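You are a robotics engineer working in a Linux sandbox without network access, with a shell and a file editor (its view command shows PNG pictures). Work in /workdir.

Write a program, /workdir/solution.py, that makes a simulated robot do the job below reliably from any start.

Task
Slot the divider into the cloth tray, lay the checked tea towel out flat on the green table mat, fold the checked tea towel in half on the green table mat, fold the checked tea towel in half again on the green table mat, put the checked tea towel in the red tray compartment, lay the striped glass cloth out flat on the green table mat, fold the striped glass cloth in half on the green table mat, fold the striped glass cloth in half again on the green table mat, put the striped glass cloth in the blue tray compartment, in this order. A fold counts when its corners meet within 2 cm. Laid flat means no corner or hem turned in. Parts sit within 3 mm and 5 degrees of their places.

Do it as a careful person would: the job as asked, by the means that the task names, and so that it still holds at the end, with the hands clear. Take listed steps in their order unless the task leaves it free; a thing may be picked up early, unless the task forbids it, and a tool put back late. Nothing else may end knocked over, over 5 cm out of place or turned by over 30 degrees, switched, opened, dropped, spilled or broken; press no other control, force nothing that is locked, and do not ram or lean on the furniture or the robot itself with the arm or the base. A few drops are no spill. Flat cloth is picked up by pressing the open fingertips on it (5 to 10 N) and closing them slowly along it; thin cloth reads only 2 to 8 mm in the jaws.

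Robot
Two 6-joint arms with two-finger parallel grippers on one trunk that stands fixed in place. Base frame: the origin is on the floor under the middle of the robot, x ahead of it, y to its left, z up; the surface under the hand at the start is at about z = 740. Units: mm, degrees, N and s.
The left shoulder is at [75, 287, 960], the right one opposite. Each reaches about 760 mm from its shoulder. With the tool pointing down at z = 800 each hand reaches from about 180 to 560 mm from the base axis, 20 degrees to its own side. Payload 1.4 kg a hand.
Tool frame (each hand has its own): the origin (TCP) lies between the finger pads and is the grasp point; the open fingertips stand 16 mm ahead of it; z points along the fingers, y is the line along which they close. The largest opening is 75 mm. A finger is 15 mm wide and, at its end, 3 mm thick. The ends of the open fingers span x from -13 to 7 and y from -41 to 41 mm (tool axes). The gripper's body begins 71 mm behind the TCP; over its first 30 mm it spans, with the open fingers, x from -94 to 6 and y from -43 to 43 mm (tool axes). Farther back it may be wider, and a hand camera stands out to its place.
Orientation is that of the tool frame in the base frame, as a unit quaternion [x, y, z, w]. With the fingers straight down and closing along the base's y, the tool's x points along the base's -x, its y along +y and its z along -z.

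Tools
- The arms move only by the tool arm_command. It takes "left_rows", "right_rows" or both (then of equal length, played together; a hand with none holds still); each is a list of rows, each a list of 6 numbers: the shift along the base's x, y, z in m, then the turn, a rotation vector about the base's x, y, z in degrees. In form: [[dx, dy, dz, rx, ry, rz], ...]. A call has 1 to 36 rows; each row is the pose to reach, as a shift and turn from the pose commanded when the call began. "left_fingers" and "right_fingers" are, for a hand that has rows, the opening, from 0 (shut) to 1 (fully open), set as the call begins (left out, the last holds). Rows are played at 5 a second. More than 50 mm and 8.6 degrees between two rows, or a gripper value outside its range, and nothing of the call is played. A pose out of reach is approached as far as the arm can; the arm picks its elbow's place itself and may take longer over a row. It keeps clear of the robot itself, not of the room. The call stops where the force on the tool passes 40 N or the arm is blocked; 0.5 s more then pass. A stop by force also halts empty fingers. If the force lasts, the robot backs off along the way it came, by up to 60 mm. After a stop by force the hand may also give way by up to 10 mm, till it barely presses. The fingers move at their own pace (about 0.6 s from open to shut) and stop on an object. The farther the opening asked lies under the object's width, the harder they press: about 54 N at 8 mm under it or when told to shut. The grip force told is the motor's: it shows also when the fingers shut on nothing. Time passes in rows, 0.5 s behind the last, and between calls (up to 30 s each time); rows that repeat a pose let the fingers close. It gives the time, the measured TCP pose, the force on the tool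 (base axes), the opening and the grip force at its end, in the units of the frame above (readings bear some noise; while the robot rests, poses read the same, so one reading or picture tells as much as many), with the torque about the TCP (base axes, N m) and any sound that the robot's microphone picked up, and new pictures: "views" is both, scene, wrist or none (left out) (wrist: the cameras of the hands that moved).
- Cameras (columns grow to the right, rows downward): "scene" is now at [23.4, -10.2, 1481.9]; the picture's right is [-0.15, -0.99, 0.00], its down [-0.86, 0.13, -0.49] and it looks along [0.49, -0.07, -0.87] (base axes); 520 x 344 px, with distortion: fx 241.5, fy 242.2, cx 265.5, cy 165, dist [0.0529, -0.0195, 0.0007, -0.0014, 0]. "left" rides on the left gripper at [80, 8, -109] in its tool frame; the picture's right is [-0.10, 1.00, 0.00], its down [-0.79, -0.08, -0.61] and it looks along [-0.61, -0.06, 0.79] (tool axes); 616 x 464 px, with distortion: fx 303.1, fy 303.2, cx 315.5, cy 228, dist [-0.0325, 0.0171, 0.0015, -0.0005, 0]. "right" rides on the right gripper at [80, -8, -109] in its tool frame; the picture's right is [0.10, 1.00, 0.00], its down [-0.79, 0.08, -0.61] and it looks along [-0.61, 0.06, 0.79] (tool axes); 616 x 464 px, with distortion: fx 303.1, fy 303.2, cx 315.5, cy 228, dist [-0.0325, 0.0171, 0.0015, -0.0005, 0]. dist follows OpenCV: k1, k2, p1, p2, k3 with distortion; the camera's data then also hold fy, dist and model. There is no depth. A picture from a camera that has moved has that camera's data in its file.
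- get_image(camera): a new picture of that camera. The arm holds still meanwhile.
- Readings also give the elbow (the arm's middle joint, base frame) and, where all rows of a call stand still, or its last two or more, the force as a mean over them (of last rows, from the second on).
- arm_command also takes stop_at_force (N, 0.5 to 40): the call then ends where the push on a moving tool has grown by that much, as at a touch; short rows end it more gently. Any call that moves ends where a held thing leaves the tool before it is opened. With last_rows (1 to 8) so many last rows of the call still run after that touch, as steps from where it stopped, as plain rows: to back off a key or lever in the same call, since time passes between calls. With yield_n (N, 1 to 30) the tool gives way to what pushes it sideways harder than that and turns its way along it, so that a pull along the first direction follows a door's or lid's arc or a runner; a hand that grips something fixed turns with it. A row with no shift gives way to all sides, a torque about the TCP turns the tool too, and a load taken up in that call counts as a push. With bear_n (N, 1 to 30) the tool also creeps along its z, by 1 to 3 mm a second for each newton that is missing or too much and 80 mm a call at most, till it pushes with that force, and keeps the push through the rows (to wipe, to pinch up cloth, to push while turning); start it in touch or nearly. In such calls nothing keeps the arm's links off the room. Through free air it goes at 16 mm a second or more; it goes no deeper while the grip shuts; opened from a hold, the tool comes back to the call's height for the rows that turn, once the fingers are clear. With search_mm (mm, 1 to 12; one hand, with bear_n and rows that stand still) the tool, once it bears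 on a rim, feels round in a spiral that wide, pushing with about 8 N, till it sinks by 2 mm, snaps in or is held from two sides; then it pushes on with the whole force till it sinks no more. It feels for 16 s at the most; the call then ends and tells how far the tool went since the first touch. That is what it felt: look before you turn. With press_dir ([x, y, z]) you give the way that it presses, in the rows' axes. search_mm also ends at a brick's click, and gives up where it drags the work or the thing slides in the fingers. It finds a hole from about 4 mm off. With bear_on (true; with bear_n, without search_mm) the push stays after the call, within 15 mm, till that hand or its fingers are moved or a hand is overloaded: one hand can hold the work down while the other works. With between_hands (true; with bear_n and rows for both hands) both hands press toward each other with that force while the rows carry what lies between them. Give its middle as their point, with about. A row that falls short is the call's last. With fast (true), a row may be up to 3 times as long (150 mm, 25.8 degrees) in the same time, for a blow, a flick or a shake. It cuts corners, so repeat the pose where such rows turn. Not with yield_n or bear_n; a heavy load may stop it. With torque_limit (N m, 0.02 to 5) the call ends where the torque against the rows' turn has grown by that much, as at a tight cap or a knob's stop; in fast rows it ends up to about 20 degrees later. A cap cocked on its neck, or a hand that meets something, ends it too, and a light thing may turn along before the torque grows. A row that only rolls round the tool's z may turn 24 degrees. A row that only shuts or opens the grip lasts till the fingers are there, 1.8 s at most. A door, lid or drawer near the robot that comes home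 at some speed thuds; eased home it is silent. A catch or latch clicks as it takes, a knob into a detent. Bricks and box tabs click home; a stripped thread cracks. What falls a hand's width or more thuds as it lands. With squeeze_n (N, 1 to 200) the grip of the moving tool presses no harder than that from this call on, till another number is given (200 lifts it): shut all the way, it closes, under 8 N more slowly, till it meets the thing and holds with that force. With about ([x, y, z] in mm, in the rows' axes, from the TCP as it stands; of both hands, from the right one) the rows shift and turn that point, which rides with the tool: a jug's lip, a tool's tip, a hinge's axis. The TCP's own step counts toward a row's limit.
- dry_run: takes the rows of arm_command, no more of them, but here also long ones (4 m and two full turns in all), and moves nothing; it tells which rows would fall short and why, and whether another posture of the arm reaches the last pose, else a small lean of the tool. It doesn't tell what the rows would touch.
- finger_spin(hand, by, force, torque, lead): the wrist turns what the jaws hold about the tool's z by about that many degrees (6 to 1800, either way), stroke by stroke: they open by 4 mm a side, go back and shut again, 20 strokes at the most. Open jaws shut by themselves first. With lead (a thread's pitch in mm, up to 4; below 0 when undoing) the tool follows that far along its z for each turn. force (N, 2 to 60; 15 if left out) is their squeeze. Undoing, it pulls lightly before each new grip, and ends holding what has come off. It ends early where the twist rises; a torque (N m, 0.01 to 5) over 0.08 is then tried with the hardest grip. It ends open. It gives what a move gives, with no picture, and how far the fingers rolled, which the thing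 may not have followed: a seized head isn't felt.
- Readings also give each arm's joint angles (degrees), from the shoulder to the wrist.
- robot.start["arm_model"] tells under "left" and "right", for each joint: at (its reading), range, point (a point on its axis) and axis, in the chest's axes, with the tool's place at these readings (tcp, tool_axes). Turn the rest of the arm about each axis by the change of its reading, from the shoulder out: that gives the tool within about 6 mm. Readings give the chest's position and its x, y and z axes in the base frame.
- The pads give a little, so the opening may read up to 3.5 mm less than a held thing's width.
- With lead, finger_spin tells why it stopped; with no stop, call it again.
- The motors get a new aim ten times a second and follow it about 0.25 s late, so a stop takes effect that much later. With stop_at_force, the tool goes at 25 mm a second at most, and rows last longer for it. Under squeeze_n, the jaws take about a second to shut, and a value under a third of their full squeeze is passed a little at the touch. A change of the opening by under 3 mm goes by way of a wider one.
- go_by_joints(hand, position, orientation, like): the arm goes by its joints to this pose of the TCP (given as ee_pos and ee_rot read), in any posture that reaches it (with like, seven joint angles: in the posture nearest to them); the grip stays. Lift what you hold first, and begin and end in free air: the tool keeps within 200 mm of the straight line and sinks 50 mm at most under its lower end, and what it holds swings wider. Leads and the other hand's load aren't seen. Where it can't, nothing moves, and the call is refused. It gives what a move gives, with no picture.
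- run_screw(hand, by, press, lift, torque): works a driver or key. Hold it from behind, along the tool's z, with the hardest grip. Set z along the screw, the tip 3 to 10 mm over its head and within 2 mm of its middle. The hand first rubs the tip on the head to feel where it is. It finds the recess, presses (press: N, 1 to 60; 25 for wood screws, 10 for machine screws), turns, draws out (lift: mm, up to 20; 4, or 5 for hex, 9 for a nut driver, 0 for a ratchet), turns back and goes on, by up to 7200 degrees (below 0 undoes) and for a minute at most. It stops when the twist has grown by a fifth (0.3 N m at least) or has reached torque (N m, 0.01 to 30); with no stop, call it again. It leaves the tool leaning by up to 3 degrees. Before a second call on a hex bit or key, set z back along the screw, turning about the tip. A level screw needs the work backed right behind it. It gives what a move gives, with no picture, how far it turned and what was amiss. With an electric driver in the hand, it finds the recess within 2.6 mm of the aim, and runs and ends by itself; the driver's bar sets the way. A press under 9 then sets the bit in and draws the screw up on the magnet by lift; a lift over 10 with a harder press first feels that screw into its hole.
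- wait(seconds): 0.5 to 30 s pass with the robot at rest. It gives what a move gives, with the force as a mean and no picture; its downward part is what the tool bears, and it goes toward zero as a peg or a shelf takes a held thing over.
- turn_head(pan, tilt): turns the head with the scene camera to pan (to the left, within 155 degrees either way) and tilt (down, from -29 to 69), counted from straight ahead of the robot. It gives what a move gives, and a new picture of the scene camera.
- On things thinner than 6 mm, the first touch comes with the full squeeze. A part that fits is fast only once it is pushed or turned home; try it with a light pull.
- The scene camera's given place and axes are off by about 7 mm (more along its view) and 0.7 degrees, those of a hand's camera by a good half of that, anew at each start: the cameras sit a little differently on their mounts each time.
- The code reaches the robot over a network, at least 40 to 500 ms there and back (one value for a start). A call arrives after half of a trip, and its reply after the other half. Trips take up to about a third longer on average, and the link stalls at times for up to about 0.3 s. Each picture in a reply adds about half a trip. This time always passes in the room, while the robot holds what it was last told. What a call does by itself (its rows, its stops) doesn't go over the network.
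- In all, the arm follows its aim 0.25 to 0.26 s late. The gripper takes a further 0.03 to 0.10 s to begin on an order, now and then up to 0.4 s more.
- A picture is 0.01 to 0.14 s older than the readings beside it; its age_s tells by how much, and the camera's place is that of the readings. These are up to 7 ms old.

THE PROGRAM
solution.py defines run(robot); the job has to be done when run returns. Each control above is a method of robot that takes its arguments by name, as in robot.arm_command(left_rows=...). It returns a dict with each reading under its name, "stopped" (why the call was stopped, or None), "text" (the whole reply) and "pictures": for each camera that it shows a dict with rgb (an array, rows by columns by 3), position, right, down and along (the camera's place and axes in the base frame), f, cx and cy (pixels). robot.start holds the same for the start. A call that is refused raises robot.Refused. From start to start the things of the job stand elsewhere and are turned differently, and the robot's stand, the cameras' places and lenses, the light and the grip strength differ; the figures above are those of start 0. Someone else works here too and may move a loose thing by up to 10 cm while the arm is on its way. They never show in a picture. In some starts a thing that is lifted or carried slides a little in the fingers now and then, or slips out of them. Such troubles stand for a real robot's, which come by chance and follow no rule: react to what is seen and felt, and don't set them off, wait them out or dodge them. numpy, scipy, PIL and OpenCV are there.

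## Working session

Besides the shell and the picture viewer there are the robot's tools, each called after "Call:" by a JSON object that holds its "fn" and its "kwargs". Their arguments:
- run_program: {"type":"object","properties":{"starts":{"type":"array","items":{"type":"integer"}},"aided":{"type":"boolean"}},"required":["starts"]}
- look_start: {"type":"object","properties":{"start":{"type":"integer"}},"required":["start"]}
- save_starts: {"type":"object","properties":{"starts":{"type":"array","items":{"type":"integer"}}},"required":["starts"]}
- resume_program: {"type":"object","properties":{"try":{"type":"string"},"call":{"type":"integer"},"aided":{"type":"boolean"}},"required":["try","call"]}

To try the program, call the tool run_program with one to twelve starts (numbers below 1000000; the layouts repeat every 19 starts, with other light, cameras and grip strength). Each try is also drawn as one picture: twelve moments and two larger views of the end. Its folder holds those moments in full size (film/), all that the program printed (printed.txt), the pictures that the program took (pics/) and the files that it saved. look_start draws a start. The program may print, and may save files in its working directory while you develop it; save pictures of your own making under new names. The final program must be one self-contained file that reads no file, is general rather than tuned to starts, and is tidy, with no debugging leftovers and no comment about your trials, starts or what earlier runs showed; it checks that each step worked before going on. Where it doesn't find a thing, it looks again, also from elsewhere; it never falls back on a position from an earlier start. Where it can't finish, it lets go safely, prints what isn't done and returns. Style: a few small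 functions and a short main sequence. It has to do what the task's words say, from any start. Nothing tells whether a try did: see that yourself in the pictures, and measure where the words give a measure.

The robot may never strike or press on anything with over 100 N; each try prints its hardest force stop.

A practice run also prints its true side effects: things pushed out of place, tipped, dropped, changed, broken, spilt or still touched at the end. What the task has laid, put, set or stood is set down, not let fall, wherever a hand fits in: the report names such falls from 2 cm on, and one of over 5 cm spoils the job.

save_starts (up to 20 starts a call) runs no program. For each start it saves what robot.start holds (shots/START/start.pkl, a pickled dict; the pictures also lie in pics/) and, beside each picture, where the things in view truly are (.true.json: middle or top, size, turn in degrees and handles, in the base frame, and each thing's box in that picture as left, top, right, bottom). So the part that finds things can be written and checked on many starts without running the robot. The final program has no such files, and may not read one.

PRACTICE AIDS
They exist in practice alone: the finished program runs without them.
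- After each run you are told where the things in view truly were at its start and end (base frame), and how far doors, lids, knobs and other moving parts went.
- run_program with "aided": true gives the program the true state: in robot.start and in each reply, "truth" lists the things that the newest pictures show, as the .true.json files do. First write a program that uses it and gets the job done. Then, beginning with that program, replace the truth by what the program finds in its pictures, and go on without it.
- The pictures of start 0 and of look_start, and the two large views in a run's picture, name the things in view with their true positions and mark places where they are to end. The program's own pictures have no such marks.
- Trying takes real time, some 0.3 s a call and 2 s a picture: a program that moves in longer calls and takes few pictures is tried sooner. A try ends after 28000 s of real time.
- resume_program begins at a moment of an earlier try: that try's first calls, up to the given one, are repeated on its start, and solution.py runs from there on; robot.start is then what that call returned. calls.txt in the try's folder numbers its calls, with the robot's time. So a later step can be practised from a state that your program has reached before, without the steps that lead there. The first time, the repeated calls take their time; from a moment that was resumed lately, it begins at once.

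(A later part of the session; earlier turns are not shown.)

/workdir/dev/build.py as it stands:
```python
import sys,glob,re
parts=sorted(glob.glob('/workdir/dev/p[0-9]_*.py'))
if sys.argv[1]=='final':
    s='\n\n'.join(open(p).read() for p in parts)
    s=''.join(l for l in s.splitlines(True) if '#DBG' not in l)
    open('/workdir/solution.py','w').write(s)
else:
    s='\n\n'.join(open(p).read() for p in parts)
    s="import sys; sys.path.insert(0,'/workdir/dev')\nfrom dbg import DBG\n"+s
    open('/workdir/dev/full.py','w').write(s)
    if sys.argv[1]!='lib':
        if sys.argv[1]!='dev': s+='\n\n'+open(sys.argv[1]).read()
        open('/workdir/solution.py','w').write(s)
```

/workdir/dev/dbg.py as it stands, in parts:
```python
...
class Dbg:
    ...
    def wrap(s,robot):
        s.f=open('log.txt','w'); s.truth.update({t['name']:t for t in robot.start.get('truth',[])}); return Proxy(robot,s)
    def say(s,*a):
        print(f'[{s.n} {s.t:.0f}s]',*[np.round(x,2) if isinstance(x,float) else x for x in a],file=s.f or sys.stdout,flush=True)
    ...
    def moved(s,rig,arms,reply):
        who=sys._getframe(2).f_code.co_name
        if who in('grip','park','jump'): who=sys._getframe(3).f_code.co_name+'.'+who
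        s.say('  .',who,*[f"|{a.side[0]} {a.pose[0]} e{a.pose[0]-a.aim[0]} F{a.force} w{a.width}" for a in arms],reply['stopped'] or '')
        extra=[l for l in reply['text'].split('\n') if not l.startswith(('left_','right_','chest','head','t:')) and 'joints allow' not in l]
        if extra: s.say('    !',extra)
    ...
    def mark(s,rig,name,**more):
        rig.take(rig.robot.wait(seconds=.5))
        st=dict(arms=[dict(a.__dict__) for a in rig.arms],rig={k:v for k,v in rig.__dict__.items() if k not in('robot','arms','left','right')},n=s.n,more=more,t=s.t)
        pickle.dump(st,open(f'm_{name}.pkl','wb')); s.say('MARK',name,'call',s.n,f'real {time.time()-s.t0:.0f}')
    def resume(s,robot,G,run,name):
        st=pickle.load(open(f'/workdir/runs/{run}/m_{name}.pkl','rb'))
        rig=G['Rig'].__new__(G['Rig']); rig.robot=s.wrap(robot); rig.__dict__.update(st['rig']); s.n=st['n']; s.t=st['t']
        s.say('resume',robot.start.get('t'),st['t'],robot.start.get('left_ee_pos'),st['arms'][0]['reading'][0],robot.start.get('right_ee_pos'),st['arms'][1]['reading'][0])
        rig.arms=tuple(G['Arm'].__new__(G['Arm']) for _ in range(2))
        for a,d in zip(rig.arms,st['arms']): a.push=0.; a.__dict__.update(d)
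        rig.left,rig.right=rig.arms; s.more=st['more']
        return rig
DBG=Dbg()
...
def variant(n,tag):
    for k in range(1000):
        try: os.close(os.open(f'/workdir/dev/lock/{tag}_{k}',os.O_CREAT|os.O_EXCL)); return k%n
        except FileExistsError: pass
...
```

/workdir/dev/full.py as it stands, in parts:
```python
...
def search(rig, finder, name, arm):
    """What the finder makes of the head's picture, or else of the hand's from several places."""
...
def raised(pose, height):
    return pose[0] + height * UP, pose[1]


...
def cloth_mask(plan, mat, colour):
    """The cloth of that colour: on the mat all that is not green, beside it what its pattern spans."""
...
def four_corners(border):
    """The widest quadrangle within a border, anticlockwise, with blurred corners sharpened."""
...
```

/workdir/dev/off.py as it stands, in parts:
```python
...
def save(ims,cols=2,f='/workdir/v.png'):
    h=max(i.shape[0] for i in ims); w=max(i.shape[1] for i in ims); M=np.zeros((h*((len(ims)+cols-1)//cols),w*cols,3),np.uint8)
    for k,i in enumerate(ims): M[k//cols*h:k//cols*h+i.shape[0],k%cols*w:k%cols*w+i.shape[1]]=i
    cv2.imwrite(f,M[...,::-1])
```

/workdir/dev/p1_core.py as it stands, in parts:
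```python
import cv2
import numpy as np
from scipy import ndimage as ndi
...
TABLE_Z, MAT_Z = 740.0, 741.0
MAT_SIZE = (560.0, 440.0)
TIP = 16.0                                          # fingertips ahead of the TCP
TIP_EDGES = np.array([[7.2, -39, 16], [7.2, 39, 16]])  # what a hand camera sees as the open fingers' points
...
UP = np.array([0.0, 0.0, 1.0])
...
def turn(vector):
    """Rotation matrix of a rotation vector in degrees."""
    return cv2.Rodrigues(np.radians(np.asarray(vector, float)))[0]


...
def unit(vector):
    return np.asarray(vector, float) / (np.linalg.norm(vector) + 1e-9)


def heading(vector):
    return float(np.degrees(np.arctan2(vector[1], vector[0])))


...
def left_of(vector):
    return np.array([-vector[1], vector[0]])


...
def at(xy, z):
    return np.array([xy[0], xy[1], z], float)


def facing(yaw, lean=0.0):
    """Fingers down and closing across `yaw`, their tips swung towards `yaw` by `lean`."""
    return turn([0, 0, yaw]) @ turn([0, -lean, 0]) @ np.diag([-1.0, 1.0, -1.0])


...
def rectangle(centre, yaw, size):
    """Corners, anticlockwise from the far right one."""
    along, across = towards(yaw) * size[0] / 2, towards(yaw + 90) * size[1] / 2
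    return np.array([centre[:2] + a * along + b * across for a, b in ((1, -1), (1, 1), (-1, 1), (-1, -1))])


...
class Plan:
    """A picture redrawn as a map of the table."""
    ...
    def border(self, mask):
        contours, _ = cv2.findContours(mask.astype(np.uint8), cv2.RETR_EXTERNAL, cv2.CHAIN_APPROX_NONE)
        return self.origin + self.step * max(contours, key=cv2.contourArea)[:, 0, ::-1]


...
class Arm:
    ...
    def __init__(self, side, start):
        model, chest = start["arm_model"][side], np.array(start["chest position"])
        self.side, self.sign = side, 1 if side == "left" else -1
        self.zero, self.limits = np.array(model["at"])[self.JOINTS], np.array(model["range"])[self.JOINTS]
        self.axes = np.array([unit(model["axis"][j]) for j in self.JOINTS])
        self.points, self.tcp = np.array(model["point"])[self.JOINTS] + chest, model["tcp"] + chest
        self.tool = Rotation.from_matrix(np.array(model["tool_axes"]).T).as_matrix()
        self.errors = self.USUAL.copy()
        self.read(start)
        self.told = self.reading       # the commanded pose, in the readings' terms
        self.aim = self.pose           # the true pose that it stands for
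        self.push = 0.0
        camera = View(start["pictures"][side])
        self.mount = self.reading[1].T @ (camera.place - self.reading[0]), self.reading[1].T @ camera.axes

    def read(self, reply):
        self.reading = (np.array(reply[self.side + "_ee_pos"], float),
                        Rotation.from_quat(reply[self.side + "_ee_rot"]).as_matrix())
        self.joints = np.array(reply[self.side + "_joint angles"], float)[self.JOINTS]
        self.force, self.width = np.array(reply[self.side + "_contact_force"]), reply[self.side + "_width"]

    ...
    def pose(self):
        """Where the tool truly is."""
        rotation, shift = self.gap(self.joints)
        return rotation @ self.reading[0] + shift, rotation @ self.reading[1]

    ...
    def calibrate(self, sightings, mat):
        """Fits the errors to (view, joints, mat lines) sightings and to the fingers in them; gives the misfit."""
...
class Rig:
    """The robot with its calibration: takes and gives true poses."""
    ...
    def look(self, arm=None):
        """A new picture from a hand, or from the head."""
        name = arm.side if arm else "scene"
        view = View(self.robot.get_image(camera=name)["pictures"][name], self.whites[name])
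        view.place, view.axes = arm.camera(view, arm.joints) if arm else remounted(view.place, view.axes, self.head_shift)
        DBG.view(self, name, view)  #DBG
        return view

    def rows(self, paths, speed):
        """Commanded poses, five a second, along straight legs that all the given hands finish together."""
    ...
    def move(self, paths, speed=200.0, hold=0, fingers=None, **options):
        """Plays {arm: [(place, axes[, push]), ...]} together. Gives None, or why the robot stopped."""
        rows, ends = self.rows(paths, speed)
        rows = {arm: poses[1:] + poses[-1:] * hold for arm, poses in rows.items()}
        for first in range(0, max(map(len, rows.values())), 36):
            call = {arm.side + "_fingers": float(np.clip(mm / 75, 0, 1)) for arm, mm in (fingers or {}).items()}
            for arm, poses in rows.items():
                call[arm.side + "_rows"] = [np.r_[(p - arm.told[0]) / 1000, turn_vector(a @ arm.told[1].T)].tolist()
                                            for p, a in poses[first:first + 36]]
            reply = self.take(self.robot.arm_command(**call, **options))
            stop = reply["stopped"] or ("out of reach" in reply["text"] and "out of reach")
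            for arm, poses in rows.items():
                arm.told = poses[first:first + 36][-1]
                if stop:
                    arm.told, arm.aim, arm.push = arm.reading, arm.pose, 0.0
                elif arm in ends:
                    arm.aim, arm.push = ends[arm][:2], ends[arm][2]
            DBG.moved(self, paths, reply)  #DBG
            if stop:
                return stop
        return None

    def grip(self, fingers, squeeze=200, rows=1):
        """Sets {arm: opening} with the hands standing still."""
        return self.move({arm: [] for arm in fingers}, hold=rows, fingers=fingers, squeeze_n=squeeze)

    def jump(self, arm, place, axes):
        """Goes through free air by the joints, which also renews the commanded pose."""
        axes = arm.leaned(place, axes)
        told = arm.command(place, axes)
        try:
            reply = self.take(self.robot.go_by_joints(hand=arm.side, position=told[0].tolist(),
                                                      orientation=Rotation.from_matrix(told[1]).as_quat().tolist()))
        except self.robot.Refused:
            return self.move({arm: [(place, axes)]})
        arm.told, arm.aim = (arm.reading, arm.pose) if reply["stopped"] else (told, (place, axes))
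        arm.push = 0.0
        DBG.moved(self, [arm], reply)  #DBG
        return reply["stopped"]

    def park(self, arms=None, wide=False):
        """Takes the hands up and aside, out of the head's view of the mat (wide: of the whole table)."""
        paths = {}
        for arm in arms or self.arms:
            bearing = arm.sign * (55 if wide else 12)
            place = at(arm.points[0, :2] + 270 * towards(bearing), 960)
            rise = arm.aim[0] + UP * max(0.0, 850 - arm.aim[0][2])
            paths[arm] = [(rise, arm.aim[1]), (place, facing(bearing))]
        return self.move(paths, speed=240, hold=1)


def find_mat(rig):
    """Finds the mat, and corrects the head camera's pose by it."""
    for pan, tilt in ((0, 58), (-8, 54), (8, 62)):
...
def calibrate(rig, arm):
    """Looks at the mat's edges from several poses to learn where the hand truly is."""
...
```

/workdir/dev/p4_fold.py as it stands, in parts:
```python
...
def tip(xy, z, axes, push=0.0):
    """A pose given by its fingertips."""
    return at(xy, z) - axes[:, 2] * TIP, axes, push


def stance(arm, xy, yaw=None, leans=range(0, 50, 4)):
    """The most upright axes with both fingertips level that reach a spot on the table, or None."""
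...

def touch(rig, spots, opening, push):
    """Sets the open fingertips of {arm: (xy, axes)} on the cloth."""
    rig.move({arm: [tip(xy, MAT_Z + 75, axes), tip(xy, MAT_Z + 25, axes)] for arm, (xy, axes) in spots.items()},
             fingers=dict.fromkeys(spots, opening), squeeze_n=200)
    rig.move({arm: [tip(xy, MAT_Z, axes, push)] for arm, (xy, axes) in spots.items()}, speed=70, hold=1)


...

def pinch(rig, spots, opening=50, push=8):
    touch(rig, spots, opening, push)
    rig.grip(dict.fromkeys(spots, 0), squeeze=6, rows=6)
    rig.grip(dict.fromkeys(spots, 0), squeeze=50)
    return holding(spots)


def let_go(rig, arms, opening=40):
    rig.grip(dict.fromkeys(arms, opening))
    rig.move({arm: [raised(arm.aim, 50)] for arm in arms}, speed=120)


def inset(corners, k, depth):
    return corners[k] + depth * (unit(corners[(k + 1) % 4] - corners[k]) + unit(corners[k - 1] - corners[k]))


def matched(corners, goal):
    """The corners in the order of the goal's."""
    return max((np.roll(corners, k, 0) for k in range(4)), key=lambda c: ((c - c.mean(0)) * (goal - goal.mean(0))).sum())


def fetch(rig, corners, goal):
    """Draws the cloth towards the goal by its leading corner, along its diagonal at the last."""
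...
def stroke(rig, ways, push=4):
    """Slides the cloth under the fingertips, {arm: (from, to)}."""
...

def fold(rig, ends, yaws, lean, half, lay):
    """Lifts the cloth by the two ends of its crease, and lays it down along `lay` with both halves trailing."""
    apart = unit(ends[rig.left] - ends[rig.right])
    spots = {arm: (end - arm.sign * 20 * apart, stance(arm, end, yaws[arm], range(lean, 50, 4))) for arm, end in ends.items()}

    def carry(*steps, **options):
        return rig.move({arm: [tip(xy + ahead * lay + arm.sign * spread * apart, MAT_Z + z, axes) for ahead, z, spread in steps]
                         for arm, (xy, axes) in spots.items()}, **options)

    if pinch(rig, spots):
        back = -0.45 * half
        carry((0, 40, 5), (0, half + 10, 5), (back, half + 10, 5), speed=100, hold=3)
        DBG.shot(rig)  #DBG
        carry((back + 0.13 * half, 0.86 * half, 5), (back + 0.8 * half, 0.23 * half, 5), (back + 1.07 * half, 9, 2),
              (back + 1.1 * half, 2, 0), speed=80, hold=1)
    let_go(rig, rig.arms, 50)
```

```bash
cd /workdir; python3 - <<'E'
s=open('dev/p1_core.py').read()
old=s[s.index('            stop = reply["stopped"] or'):s.index('            DBG.moved(self, paths, reply)')]
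new='''            short = max(map(float, re.findall(r"short by ([\\d.]+) mm", reply["text"])), default=0.0)
            stop = reply["stopped"] or ("out of reach" if short > 8 else None)
            for arm, poses in rows.items():
                arm.told = poses[first:first + 36][-1]
                if stop:
                    arm.told, arm.aim, arm.push = arm.reading, arm.pose, 0.0
                elif arm in ends:
                    arm.aim, arm.push = ends[arm][:2], ends[arm][2]
                arm.adrift |= bool(stop) or "short by" in reply["text"]
'''
s=s.replace(old,new).replace("import cv2\n","import re\n\nimport cv2\n",1)
s=s.replace("        self.push = 0.0\n        camera","        self.push, self.adrift = 0.0, False\n        camera")
s=s.replace('''        arm.push = 0.0
        DBG.moved(self, [arm]''','''        arm.push, arm.adrift = 0.0, bool(reply["stopped"])
        DBG.moved(self, [arm]''')
s=s.replace('''        return self.move(paths, speed=240, hold=1)
''','''        self.move(paths, speed=240, hold=1)
        for arm in paths:
            if arm.adrift:
                self.jump(arm, *paths[arm][-1])
''')
open('dev/p1_core.py','w').write(s)
s=open('dev/dbg.py').read()
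s=s.replace("a.push=0.;","a.push=0.; a.adrift=False;").replace("'head','t:'))","'head','t:','stops so'))")
open('dev/dbg.py','w').write(s)
s=open('dev/p4_fold.py').read()
s=s.replace('return at(xy, z) - axes[:, 2] * TIP, axes, push','return at(xy, z) - axes @ TIP, axes, push')
s=s[:s.index('def fold(')]+'''def fold(rig, ends, turns, lean, roll, half, lay):
    """Lifts the cloth by the two ends of its crease, and lays it down along `lay` with both halves trailing."""
    apart = unit(ends[rig.left] - ends[rig.right])
    spots = {arm: (end - arm.sign * 24 * apart, stance(arm, end, heading(-apart) + turns[arm], range(lean, 50, 4)))
             for arm, end in ends.items()}

    def carry(*steps, **options):
        return rig.move({arm: [tip(xy + ahead * lay + arm.sign * spread * apart, MAT_Z + z, rolled(arm, axes, roll * min(1, z / 40)))
                               for ahead, z, spread in steps] for arm, (xy, axes) in spots.items()}, **options)

    if pinch(rig, spots, roll=roll):
        back = -0.45 * half
        carry((0, 40, 5), (0, half + 10, 5), (back, half + 10, 5), speed=100, hold=3)
        carry((back + 0.13 * half, 0.86 * half, 5), (back + 0.8 * half, 0.23 * half, 5), (back + 1.07 * half, 9, 2),
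              (back + 1.1 * half, 2, 0), speed=80, hold=1)
    let_go(rig, rig.arms, 50, roll)


def hang(rig, corners, goal, pair, yaw):
    """Lifts the cloth clear by two corners, stretches it and lays it down trailing."""
    ends = dict(zip(rig.arms, pair))
    lay = unit(goal[list(pair)].mean(0) - goal.mean(0))
    depth = 2 * np.linalg.norm(goal[list(pair)].mean(0) - goal.mean(0)) - 16
    spots = {arm: (inset(corners, k, 18), stance(arm, inset(corners, k, 18), -arm.sign * yaw, range(12, 50, 4))) for arm, k in ends.items()}

    def carry(*steps, **options):
        return rig.move({arm: [tip(inset(goal, k, 18) - back * lay, MAT_Z + z, spots[arm][1]) for back, z in steps]
                         for arm, k in ends.items()}, **options)

    if pinch(rig, spots, 36):
        rig.move({arm: [raised(arm.aim, 60)] for arm in ends}, speed=100)
        carry((0.5 * depth, depth + 30), (1.05 * depth, depth + 30), speed=150, hold=3)
        DBG.shot(rig)  #DBG
        carry((0.9 * depth, 0.9 * depth), (0.25 * depth, 0.25 * depth), (-10, 28), (-2, 2), speed=100, hold=1)
    let_go(rig, rig.arms, 36)
'''
s=s.replace('''def touch(rig, spots, opening, push):
    """Sets the open fingertips of {arm: (xy, axes)} on the cloth."""
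    rig.move({arm: [tip(xy, MAT_Z + 75, axes), tip(xy, MAT_Z + 25, axes)] for arm, (xy, axes) in spots.items()},
             fingers=dict.fromkeys(spots, opening), squeeze_n=200)
    rig.move({arm: [tip(xy, MAT_Z, axes, push)] for arm, (xy, axes) in spots.items()}, speed=70, hold=1)
''','''def rolled(arm, axes, angle):
    """The axes with the wrist swung to its own side, away from the other arm."""
    return turn([-arm.sign * angle, 0, 0]) @ axes


def touch(rig, spots, opening, push, roll=0):
    """Sets the open fingertips of {arm: (xy, axes)} on the cloth."""
    rig.move({arm: [tip(xy, MAT_Z + 75, rolled(arm, axes, roll)), tip(xy, MAT_Z + 25, axes)] for arm, (xy, axes) in spots.items()},
             fingers=dict.fromkeys(spots, opening), squeeze_n=200)
    rig.move({arm: [tip(xy, MAT_Z + 8, axes)] for arm, (xy, axes) in spots.items()}, speed=50, hold=1)
    aims = {arm: xy + (arm.aim[0] - arm.pose[0])[:2] for arm, (xy, _) in spots.items()}
    rig.move({arm: [tip(aims[arm], MAT_Z + 2, axes, push)] for arm, (_, axes) in spots.items()}, speed=50, hold=1)
''')
s=s.replace('''def pinch(rig, spots, opening=50, push=8):
    touch(rig, spots, opening, push)''','''def pinch(rig, spots, opening=50, push=7, roll=0):
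    touch(rig, spots, opening, push, roll)''')
s=s.replace('''def let_go(rig, arms, opening=40):
    rig.grip(dict.fromkeys(arms, opening))
    rig.move({arm: [raised(arm.aim, 50)] for arm in arms}, speed=120)''','''def let_go(rig, arms, opening=40, roll=0):
    rig.grip(dict.fromkeys(arms, opening))
    rig.move({arm: [raised(arm.aim, 25), (arm.aim[0] + 60 * UP, rolled(arm, arm.aim[1], roll))] for arm in arms}, speed=120)''')
open('dev/p4_fold.py','w').write(s)
s=open('dev/p1_core.py').read()
s=s.replace("TIP = 16.0                                          # fingertips ahead of the TCP","TIP = np.array([7.0, 0.0, 16.0])                    # between the fingertips' points, in tool axes")
open('dev/p1_core.py','w').write(s)
E
cat > dev/exp.py <<'E'
def see(rig,colour,name='top',goal=None):
    v=rig.look(); p=Plan(v); m=cloth_mask(p,rig.mat,colour); b=p.border(m); q=four_corners(b)
    q=matched(q,rig.mat); rig.border=b
    DBG.say('see',name,q.round().tolist(),np.linalg.norm(q-np.roll(q,-1,0),axis=1),m.sum()*4); DBG.top(v,name,res=1.6,box=(260,720,-290,300))
    return q
def close_up(rig,arm,xy,yaw=0,name='cu',d=170):
    ax=facing(yaw,0); cam=ax@arm.mount[1]
    place=at(xy,MAT_Z)-cam@unit([0,-0.3,1])*d*1.35-ax@arm.mount[0]
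    rig.move({arm:[(place,ax)]},hold=2,fingers={arm:75}); v=rig.look(arm)
    DBG.top(v,name,res=.5,box=(int(xy[0])-70,int(xy[0])+70,int(xy[1])-70,int(xy[1])+70))
def smooth(rig,colour,T,n=4):
    L,R=rig.arms
    for i in range(n+1):
        q=see(rig,colour,'sm'); d=T-q; d-=d.mean(0)*min(1,8/np.linalg.norm(d.mean(0)))
        if np.linalg.norm(d,axis=1).max()<10 or i==n: break
        out=(d*(T-T.mean(0))).sum(1)/250
        kl,kr=max(((2,3),(1,0),(1,3),(2,0)),key=lambda p:np.linalg.norm(d[list(p)],axis=1).sum()+out[list(p)].sum())
        way=lambda k:(inset(q,k,25),inset(T,k,22)+unit(d[k])*min(6,np.linalg.norm(d[k])))
        stroke(rig,{L:way(kl),R:way(kr)}); rig.park()
    return q
def ends_of(rig,a,b):
    u=unit(b-a); d=rig.border-a; t=(d@u)[np.abs(d@left_of(u))<10]
    return a+u*(t.min()+3),a+u*(t.max()-3)
def fold1(rig,q):
    L,R=rig.arms; a,b=ends_of(rig,(q[2]+q[3])/2,(q[0]+q[1])/2)
    fold(rig,{L:a,R:b},{L:-15,R:12},34,18,np.linalg.norm(q[1]+q[2]-q[0]-q[3])/4,-left_of(unit(b-a)))
def fold2(rig,q):
    L,R=rig.arms; a,b=ends_of(rig,(q[1]+q[2])/2,(q[0]+q[3])/2)
    fold(rig,{L:a,R:b},{L:0,R:180},24,0,np.linalg.norm(q[0]+q[1]-q[2]-q[3])/4,-left_of(unit(b-a)))
def begin(robot):
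    rig=Rig(DBG.wrap(robot)); DBG.watch=''
    rig.park(wide=True); find_mat(rig)
    for a in rig.arms: calibrate(rig,a); rig.park(wide=True)
    DBG.mark(rig,'cal'); return rig
E
cat > dev/e6.py <<'E'
exec(open('/workdir/dev/exp.py').read())
def run(robot):
    V=DBG.variant(4,'a'); rig=begin(robot); L,R=rig.arms; DBG.say('VARIANT',V)
    T=rectangle(rig.mat_centre+[-112,-5],rig.mat_yaw,(300,400))
    fetch(rig,see(rig,'red','a'),T+[20,25]); rig.park()
    hang(rig,see(rig,'red','fetch'),T,[(2,3),(1,0)][V%2],[0,45][V//2]); rig.park()
    q=smooth(rig,'red',T); DBG.mark(rig,'flat')
    fold1(rig,q); rig.park(); q=see(rig,'red','half'); DBG.mark(rig,'half')
    close_up(rig,L,q[1],-20,'cu1'); close_up(rig,L,q[2],-45,'cu2'); rig.park()
    fold2(rig,q); rig.park(); q=see(rig,'red','quarter'); DBG.mark(rig,'quarter')
    close_up(rig,L,q[1],-30,'cu3'); rig.park([L]); close_up(rig,R,q[0],20,'cu4')
E
python3 dev/build.py dev/e6.py
```

```text
(no output)
```

Call:
{"fn": "run_program", "kwargs": {"starts": [0,1,2,3,4,8,12,23]}}

```text
start 0: the program ran to its end; ended at 246 s after 126 calls; force stops 0; side effects: none; picture: runs/020_start0/film.png
truly, at the start (base frame, mm): cloth tray middle [504.0, -421.0, 760.0], turned -90.0 degrees; tray divider middle [436.0, -261.0, 766.0], turned 0.0 degrees; checked tea towel middle [607.0, 301.0, 754.0]; green table mat top [575.0, -30.0, 741.0], turned -90.0 degrees; red tray compartment top [602.0, -421.0, 746.0], turned -90.0 degrees; striped glass cloth middle [398.0, 305.0, 750.0]; blue tray compartment top [406.0, -421.0, 746.0], turned -90.0 degrees
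truly, at the end (base frame, mm): cloth tray middle [504.0, -421.0, 760.0], turned -90.0 degrees; tray divider middle [436.0, -260.0, 766.0], turned -1.0 degrees; checked tea towel middle [448.0, -87.0, 747.0]; green table mat top [575.0, -30.0, 741.0], turned -90.0 degrees; red tray compartment top [602.0, -421.0, 746.0], turned -90.0 degrees; striped glass cloth middle [398.0, 302.0, 750.0]

start 1: the program ran to its end; ended at 274 s after 126 calls; force stops 0; side effects: none; picture: runs/020_start1/film.png
truly, at the start (base frame, mm): cloth tray middle [502.0, -422.0, 760.0], turned -91.0 degrees; tray divider middle [465.0, -266.0, 766.0], turned -3.0 degrees; checked tea towel middle [607.0, 301.0, 754.0]; green table mat top [575.0, -30.0, 741.0], turned -90.0 degrees; red tray compartment top [600.0, -423.0, 746.0], turned -91.0 degrees; striped glass cloth middle [398.0, 305.0, 750.0]; blue tray compartment top [404.0, -420.0, 746.0], turned -91.0 degrees
truly, at the end (base frame, mm): cloth tray middle [502.0, -422.0, 760.0], turned -91.0 degrees; tray divider middle [465.0, -266.0, 766.0], turned -3.0 degrees; checked tea towel middle [442.0, -82.0, 747.0]; green table mat top [575.0, -30.0, 741.0], turned -90.0 degrees; red tray compartment top [600.0, -423.0, 746.0], turned -91.0 degrees; striped glass cloth middle [399.0, 301.0, 750.0]

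start 2: the program ran to its end; ended at 308 s after 147 calls; force stops 1, the hardest at 40 N; side effects: none; picture: runs/020_start2/film.png
truly, at the start (base frame, mm): cloth tray middle [505.0, -430.0, 760.0], turned -90.0 degrees; tray divider middle [456.0, -264.0, 766.0], turned 2.0 degrees; checked tea towel middle [607.0, 301.0, 754.0]; green table mat top [575.0, -30.0, 741.0], turned -90.0 degrees; red tray compartment top [603.0, -430.0, 746.0], turned -90.0 degrees; striped glass cloth middle [398.0, 305.0, 750.0]; blue tray compartment top [407.0, -430.0, 746.0], turned -90.0 degrees; lemon curd jar middle [385.0, -660.0, 766.0], turned -90.0 degrees; plum jam jar middle [375.0, -755.0, 766.0], turned -90.0 degrees; shortbread box middle [505.0, -660.0, 756.0], turned 3.0 degrees; fudge box middle [490.0, -750.0, 755.0], turned -4.0 degrees
truly, at the end (base frame, mm): cloth tray middle [505.0, -431.0, 760.0], turned -90.0 degrees; tray divider middle [480.0, -277.0, 747.0], turned 0.0 degrees; checked tea towel middle [527.0, -194.0, 754.0]; green table mat top [575.0, -30.0, 741.0], turned -90.0 degrees; striped glass cloth middle [399.0, 301.0, 750.0]

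start 3: the program ran to its end; ended at 259 s after 122 calls; force stops 0; side effects: none; picture: runs/020_start3/film.png
truly, at the start (base frame, mm): cloth tray middle [505.0, -430.0, 760.0], turned -90.0 degrees; tray divider middle [501.0, -266.0, 766.0], turned -2.0 degrees; checked tea towel middle [607.0, 301.0, 754.0]; green table mat top [575.0, -30.0, 741.0], turned -90.0 degrees; red tray compartment top [603.0, -430.0, 746.0], turned -90.0 degrees; striped glass cloth middle [398.0, 305.0, 750.0]; blue tray compartment top [407.0, -430.0, 746.0], turned -90.0 degrees; lemon curd jar middle [385.0, -660.0, 766.0], turned -90.0 degrees; plum jam jar middle [375.0, -755.0, 766.0], turned -90.0 degrees; shortbread box middle [505.0, -660.0, 756.0], turned 3.0 degrees; fudge box middle [490.0, -750.0, 755.0], turned -4.0 degrees
truly, at the end (base frame, mm): cloth tray middle [505.0, -430.0, 760.0], turned -90.0 degrees; tray divider middle [501.0, -266.0, 766.0], turned -2.0 degrees; checked tea towel middle [466.0, -119.0, 753.0]; green table mat top [575.0, -30.0, 741.0], turned -90.0 degrees; red tray compartment top [603.0, -430.0, 746.0], turned -90.0 degrees; striped glass cloth middle [399.0, 301.0, 750.0]

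start 4: the program ran to its end; ended at 273 s after 142 calls; force stops 0; side effects: none; picture: runs/020_start4/film.png
truly, at the start (base frame, mm): cloth tray middle [499.0, -427.0, 760.0], turned -89.0 degrees; tray divider middle [570.0, -261.0, 766.0], turned -1.0 degrees; checked tea towel middle [607.0, 301.0, 754.0]; green table mat top [575.0, -30.0, 741.0], turned -90.0 degrees; red tray compartment top [597.0, -425.0, 746.0], turned -89.0 degrees; striped glass cloth middle [397.0, 305.0, 750.0]; blue tray compartment top [401.0, -428.0, 746.0], turned -89.0 degrees; lemon curd jar middle [385.0, -660.0, 766.0], turned -90.0 degrees; plum jam jar middle [375.0, -755.0, 766.0], turned -90.0 degrees; shortbread box middle [505.0, -660.0, 756.0], turned 3.0 degrees; fudge box middle [490.0, -750.0, 755.0], turned -4.0 degrees
truly, at the end (base frame, mm): cloth tray middle [499.0, -427.0, 760.0], turned -89.0 degrees; tray divider middle [570.0, -261.0, 766.0], turned -1.0 degrees; checked tea towel middle [441.0, -42.0, 745.0]; green table mat top [575.0, -30.0, 741.0], turned -90.0 degrees; red tray compartment top [597.0, -425.0, 746.0], turned -89.0 degrees; striped glass cloth middle [399.0, 300.0, 750.0]; shortbread box middle [505.0, -660.0, 756.0], turned 3.0 degrees

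start 8: the program ran to its end; ended at 215 s after 121 calls; force stops 0; side effects: none; picture: runs/020_start8/film.png
truly, at the start (base frame, mm): cloth tray middle [573.0, -420.0, 760.0], turned -90.0 degrees; tray divider middle [467.0, -271.0, 766.0], turned 0.0 degrees; checked tea towel middle [607.0, 301.0, 754.0]; green table mat top [575.0, -30.0, 741.0], turned -90.0 degrees; red tray compartment top [671.0, -420.0, 746.0], turned -90.0 degrees; striped glass cloth middle [398.0, 305.0, 750.0]; blue tray compartment top [475.0, -421.0, 746.0], turned -90.0 degrees; lemon curd jar middle [385.0, -660.0, 766.0], turned -90.0 degrees; plum jam jar middle [375.0, -755.0, 766.0], turned -90.0 degrees; shortbread box middle [505.0, -660.0, 756.0], turned 3.0 degrees; fudge box middle [490.0, -750.0, 755.0], turned -4.0 degrees
truly, at the end (base frame, mm): cloth tray middle [573.0, -420.0, 760.0], turned -90.0 degrees; tray divider middle [467.0, -271.0, 766.0], turned 0.0 degrees; checked tea towel middle [422.0, -90.0, 748.0]; green table mat top [575.0, -30.0, 741.0], turned -90.0 degrees; striped glass cloth middle [398.0, 300.0, 750.0]; blue tray compartment top [475.0, -421.0, 746.0], turned -90.0 degrees

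start 12: the program ran to its end; ended at 205 s after 121 calls; force stops 0; side effects: none; picture: runs/020_start12/film.png
truly, at the start (base frame, mm): cloth tray middle [505.0, -430.0, 760.0], turned -90.0 degrees; tray divider middle [456.0, -270.0, 766.0], turned 3.0 degrees; checked tea towel middle [607.0, 301.0, 754.0]; green table mat top [575.0, -30.0, 741.0], turned -90.0 degrees; red tray compartment top [603.0, -430.0, 746.0], turned -90.0 degrees; striped glass cloth middle [397.0, 305.0, 750.0]; blue tray compartment top [407.0, -430.0, 746.0], turned -90.0 degrees; lemon curd jar middle [385.0, -660.0, 766.0], turned -90.0 degrees; plum jam jar middle [375.0, -755.0, 766.0], turned -90.0 degrees; shortbread box middle [505.0, -660.0, 756.0], turned 3.0 degrees; fudge box middle [490.0, -750.0, 755.0], turned -4.0 degrees
truly, at the end (base frame, mm): cloth tray middle [505.0, -430.0, 760.0], turned -90.0 degrees; tray divider middle [456.0, -270.0, 766.0], turned 3.0 degrees; checked tea towel middle [446.0, -32.0, 746.0]; green table mat top [575.0, -30.0, 741.0], turned -90.0 degrees; red tray compartment top [603.0, -430.0, 746.0], turned -90.0 degrees; striped glass cloth middle [398.0, 300.0, 750.0]

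start 23: the program ran to its end; ended at 230 s after 135 calls; force stops 0; side effects: none; picture: runs/020_start23/film.png
truly, at the start (base frame, mm): cloth tray middle [499.0, -427.0, 760.0], turned -89.0 degrees; tray divider middle [570.0, -261.0, 766.0], turned -1.0 degrees; checked tea towel middle [607.0, 301.0, 754.0]; green table mat top [575.0, -30.0, 741.0], turned -90.0 degrees; red tray compartment top [597.0, -425.0, 746.0], turned -89.0 degrees; striped glass cloth middle [398.0, 305.0, 750.0]; blue tray compartment top [401.0, -428.0, 746.0], turned -89.0 degrees; lemon curd jar middle [385.0, -660.0, 766.0], turned -90.0 degrees; plum jam jar middle [375.0, -755.0, 766.0], turned -90.0 degrees; shortbread box middle [505.0, -660.0, 756.0], turned 3.0 degrees; fudge box middle [490.0, -750.0, 755.0], turned -4.0 degrees
truly, at the end (base frame, mm): cloth tray middle [499.0, -427.0, 760.0], turned -89.0 degrees; tray divider middle [570.0, -261.0, 766.0], turned -1.0 degrees; checked tea towel middle [442.0, -26.0, 745.0]; green table mat top [575.0, -30.0, 741.0], turned -90.0 degrees; red tray compartment top [597.0, -425.0, 746.0], turned -89.0 degrees; striped glass cloth middle [400.0, 300.0, 750.0]
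```

```bash
cd /workdir; cat > dev/rows.py <<'E'
import sys,glob,re,os
from PIL import Image, ImageDraw
# rows.py run pattern scale [starts] : one row per start
run,pat,sc=sys.argv[1],sys.argv[2],float(sys.argv[3]); only=sys.argv[4].split(',') if len(sys.argv)>4 else None
rows=[]
for d in sorted(glob.glob(f'/workdir/runs/{run}_start*'),key=lambda d:int(d.split('start')[1])):
    if only and d.split('start')[1] not in only: continue
    v=re.search(r'VARIANT (\S+)',open(d+'/log.txt').read())
    fs=[f for f in sorted(glob.glob(d+'/x_*.png')) if re.search(pat,os.path.basename(f))]
    ims=[]
    for f in fs:
        i=Image.open(f).convert('RGB'); i=i.resize((int(i.width*sc),int(i.height*sc)),Image.LANCZOS); dr=ImageDraw.Draw(i)
        n=d.split('start')[1]+(' v'+v.group(1) if v else '')+' '+os.path.basename(f)[2:-4]; dr.rectangle([0,0,6*len(n),11],fill='black'); dr.text((1,0),n,fill='yellow'); ims.append(i)
    if ims: rows.append(ims)
per=int(os.environ.get('PER',1)); rows=[sum(rows[k:k+per],[]) for k in range(0,len(rows),per)]
W=max(sum(i.width for i in r) for r in rows); H=sum(max(i.height for i in r) for r in rows)
M=Image.new('RGB',(W,H)); y=0
for r in rows:
    x=0
    for i in r: M.paste(i,(x,y)); x+=i.width
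    y+=max(i.height for i in r)
M.save('/workdir/v.png'); print(M.size)
E
python3 dev/rows.py 020 'fetch|sm|half|quarter' 0.6; grep -h "!" runs/020*/log.txt | cut -c1-200 | head -20
```

```text
(1768, 1376)
[88 136s]     ! ["left hand out of reach, approached as far as the arm can: row 6 (row 6: the arm would meet the robot's body; short by 9.0 mm and 1.0 degrees)"]
[91 143s]     ! ["left hand out of reach, approached as far as the arm can: row 1 (row 1: the arm would meet the robot's body; short by 13.0 mm and 6.0 degrees)"]
[92 144s]     ! ["left hand out of reach, approached as far as the arm can: row 1 (row 1: the arm would meet the robot's body; short by 9.0 mm and 1.0 degrees)"]
[94 150s]     ! ["left hand out of reach, approached as far as the arm can: row 1 (row 1: the arm would meet the robot's body; short by 11.0 mm and 0.0 degrees)"]
[71 114s]     ! ['stopped in row 17 (left hand): the held thing left the tool; the commanded pose is now the measured one']
[101 192s]     ! ['left hand out of reach, approached as far as the arm can: row 12 (row 12: the arm would meet the other arm; short by 33.0 mm and 4.0 degrees)', 'right hand out of reach, approached 
[102 193s]     ! ['stopped in row 2 (left hand): the arm was blocked (forearm on the other arm); the commanded pose is now the measured one']
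[103 194s]     ! ['stopped in row 3 (left hand): the arm was blocked (forearm on the other arm); the commanded pose is now the measured one']
[123 247s]     ! ['left hand out of reach, approached as far as the arm can: row 19 (row 19: the arm is stretched; short by 8.0 mm and 5.0 degrees)']
[125 252s]     ! ['stopped in row 7 (left hand): the force on the tool passed its limit at 40 N (the readings are from after the stop); the commanded pose is now the measured one']
[131 268s]     ! ['left hand out of reach, approached as far as the arm can: row 8 (row 8: the arm would meet the other arm; short by 10.0 mm and 1.0 degrees)']
[136 282s]     ! ['right hand out of reach, approached as far as the arm can: row 1 (row 1: the arm would meet the other arm; short by 16.0 mm and 0.0 degrees)']
[142 297s]     ! ['left hand out of reach, approached as far as the arm can: row 19 (row 19: the arm is stretched; short by 6.0 mm and 4.0 degrees)']
[144 301s]     ! ['left hand out of reach, approached as far as the arm can: row 9 (row 9: joint 4 at its end (1 is at the shoulder); short by 7.0 mm and 5.0 degrees)']
[102 164s]     ! ["left hand out of reach, approached as far as the arm can: row 6 (row 6: the arm would meet the robot's body; short by 9.0 mm and 1.0 degrees)"]
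[105 171s]     ! ["left hand out of reach, approached as far as the arm can: row 1 (row 1: the arm would meet the robot's body; short by 8.0 mm and 4.0 degrees)"]
[106 172s]     ! ["left hand out of reach, approached as far as the arm can: row 1 (row 1: the arm would meet the robot's body; short by 14.0 mm and 0.0 degrees)"]
[108 174s]     ! ["left hand out of reach, approached as far as the arm can: row 1 (row 1: the arm would meet the robot's body; short by 13.0 mm and 0.0 degrees)"]
[109 175s]     ! ["left hand out of reach, approached as far as the arm can: row 1 (row 1: the arm would meet the robot's body; short by 39.0 mm and 0.0 degrees)"]
[109 196s]     ! ["left hand out of reach, approached as far as the arm can: row 5 (row 5: the arm would meet the robot's body; short by 10.0 mm and 2.0 degrees)"]
```

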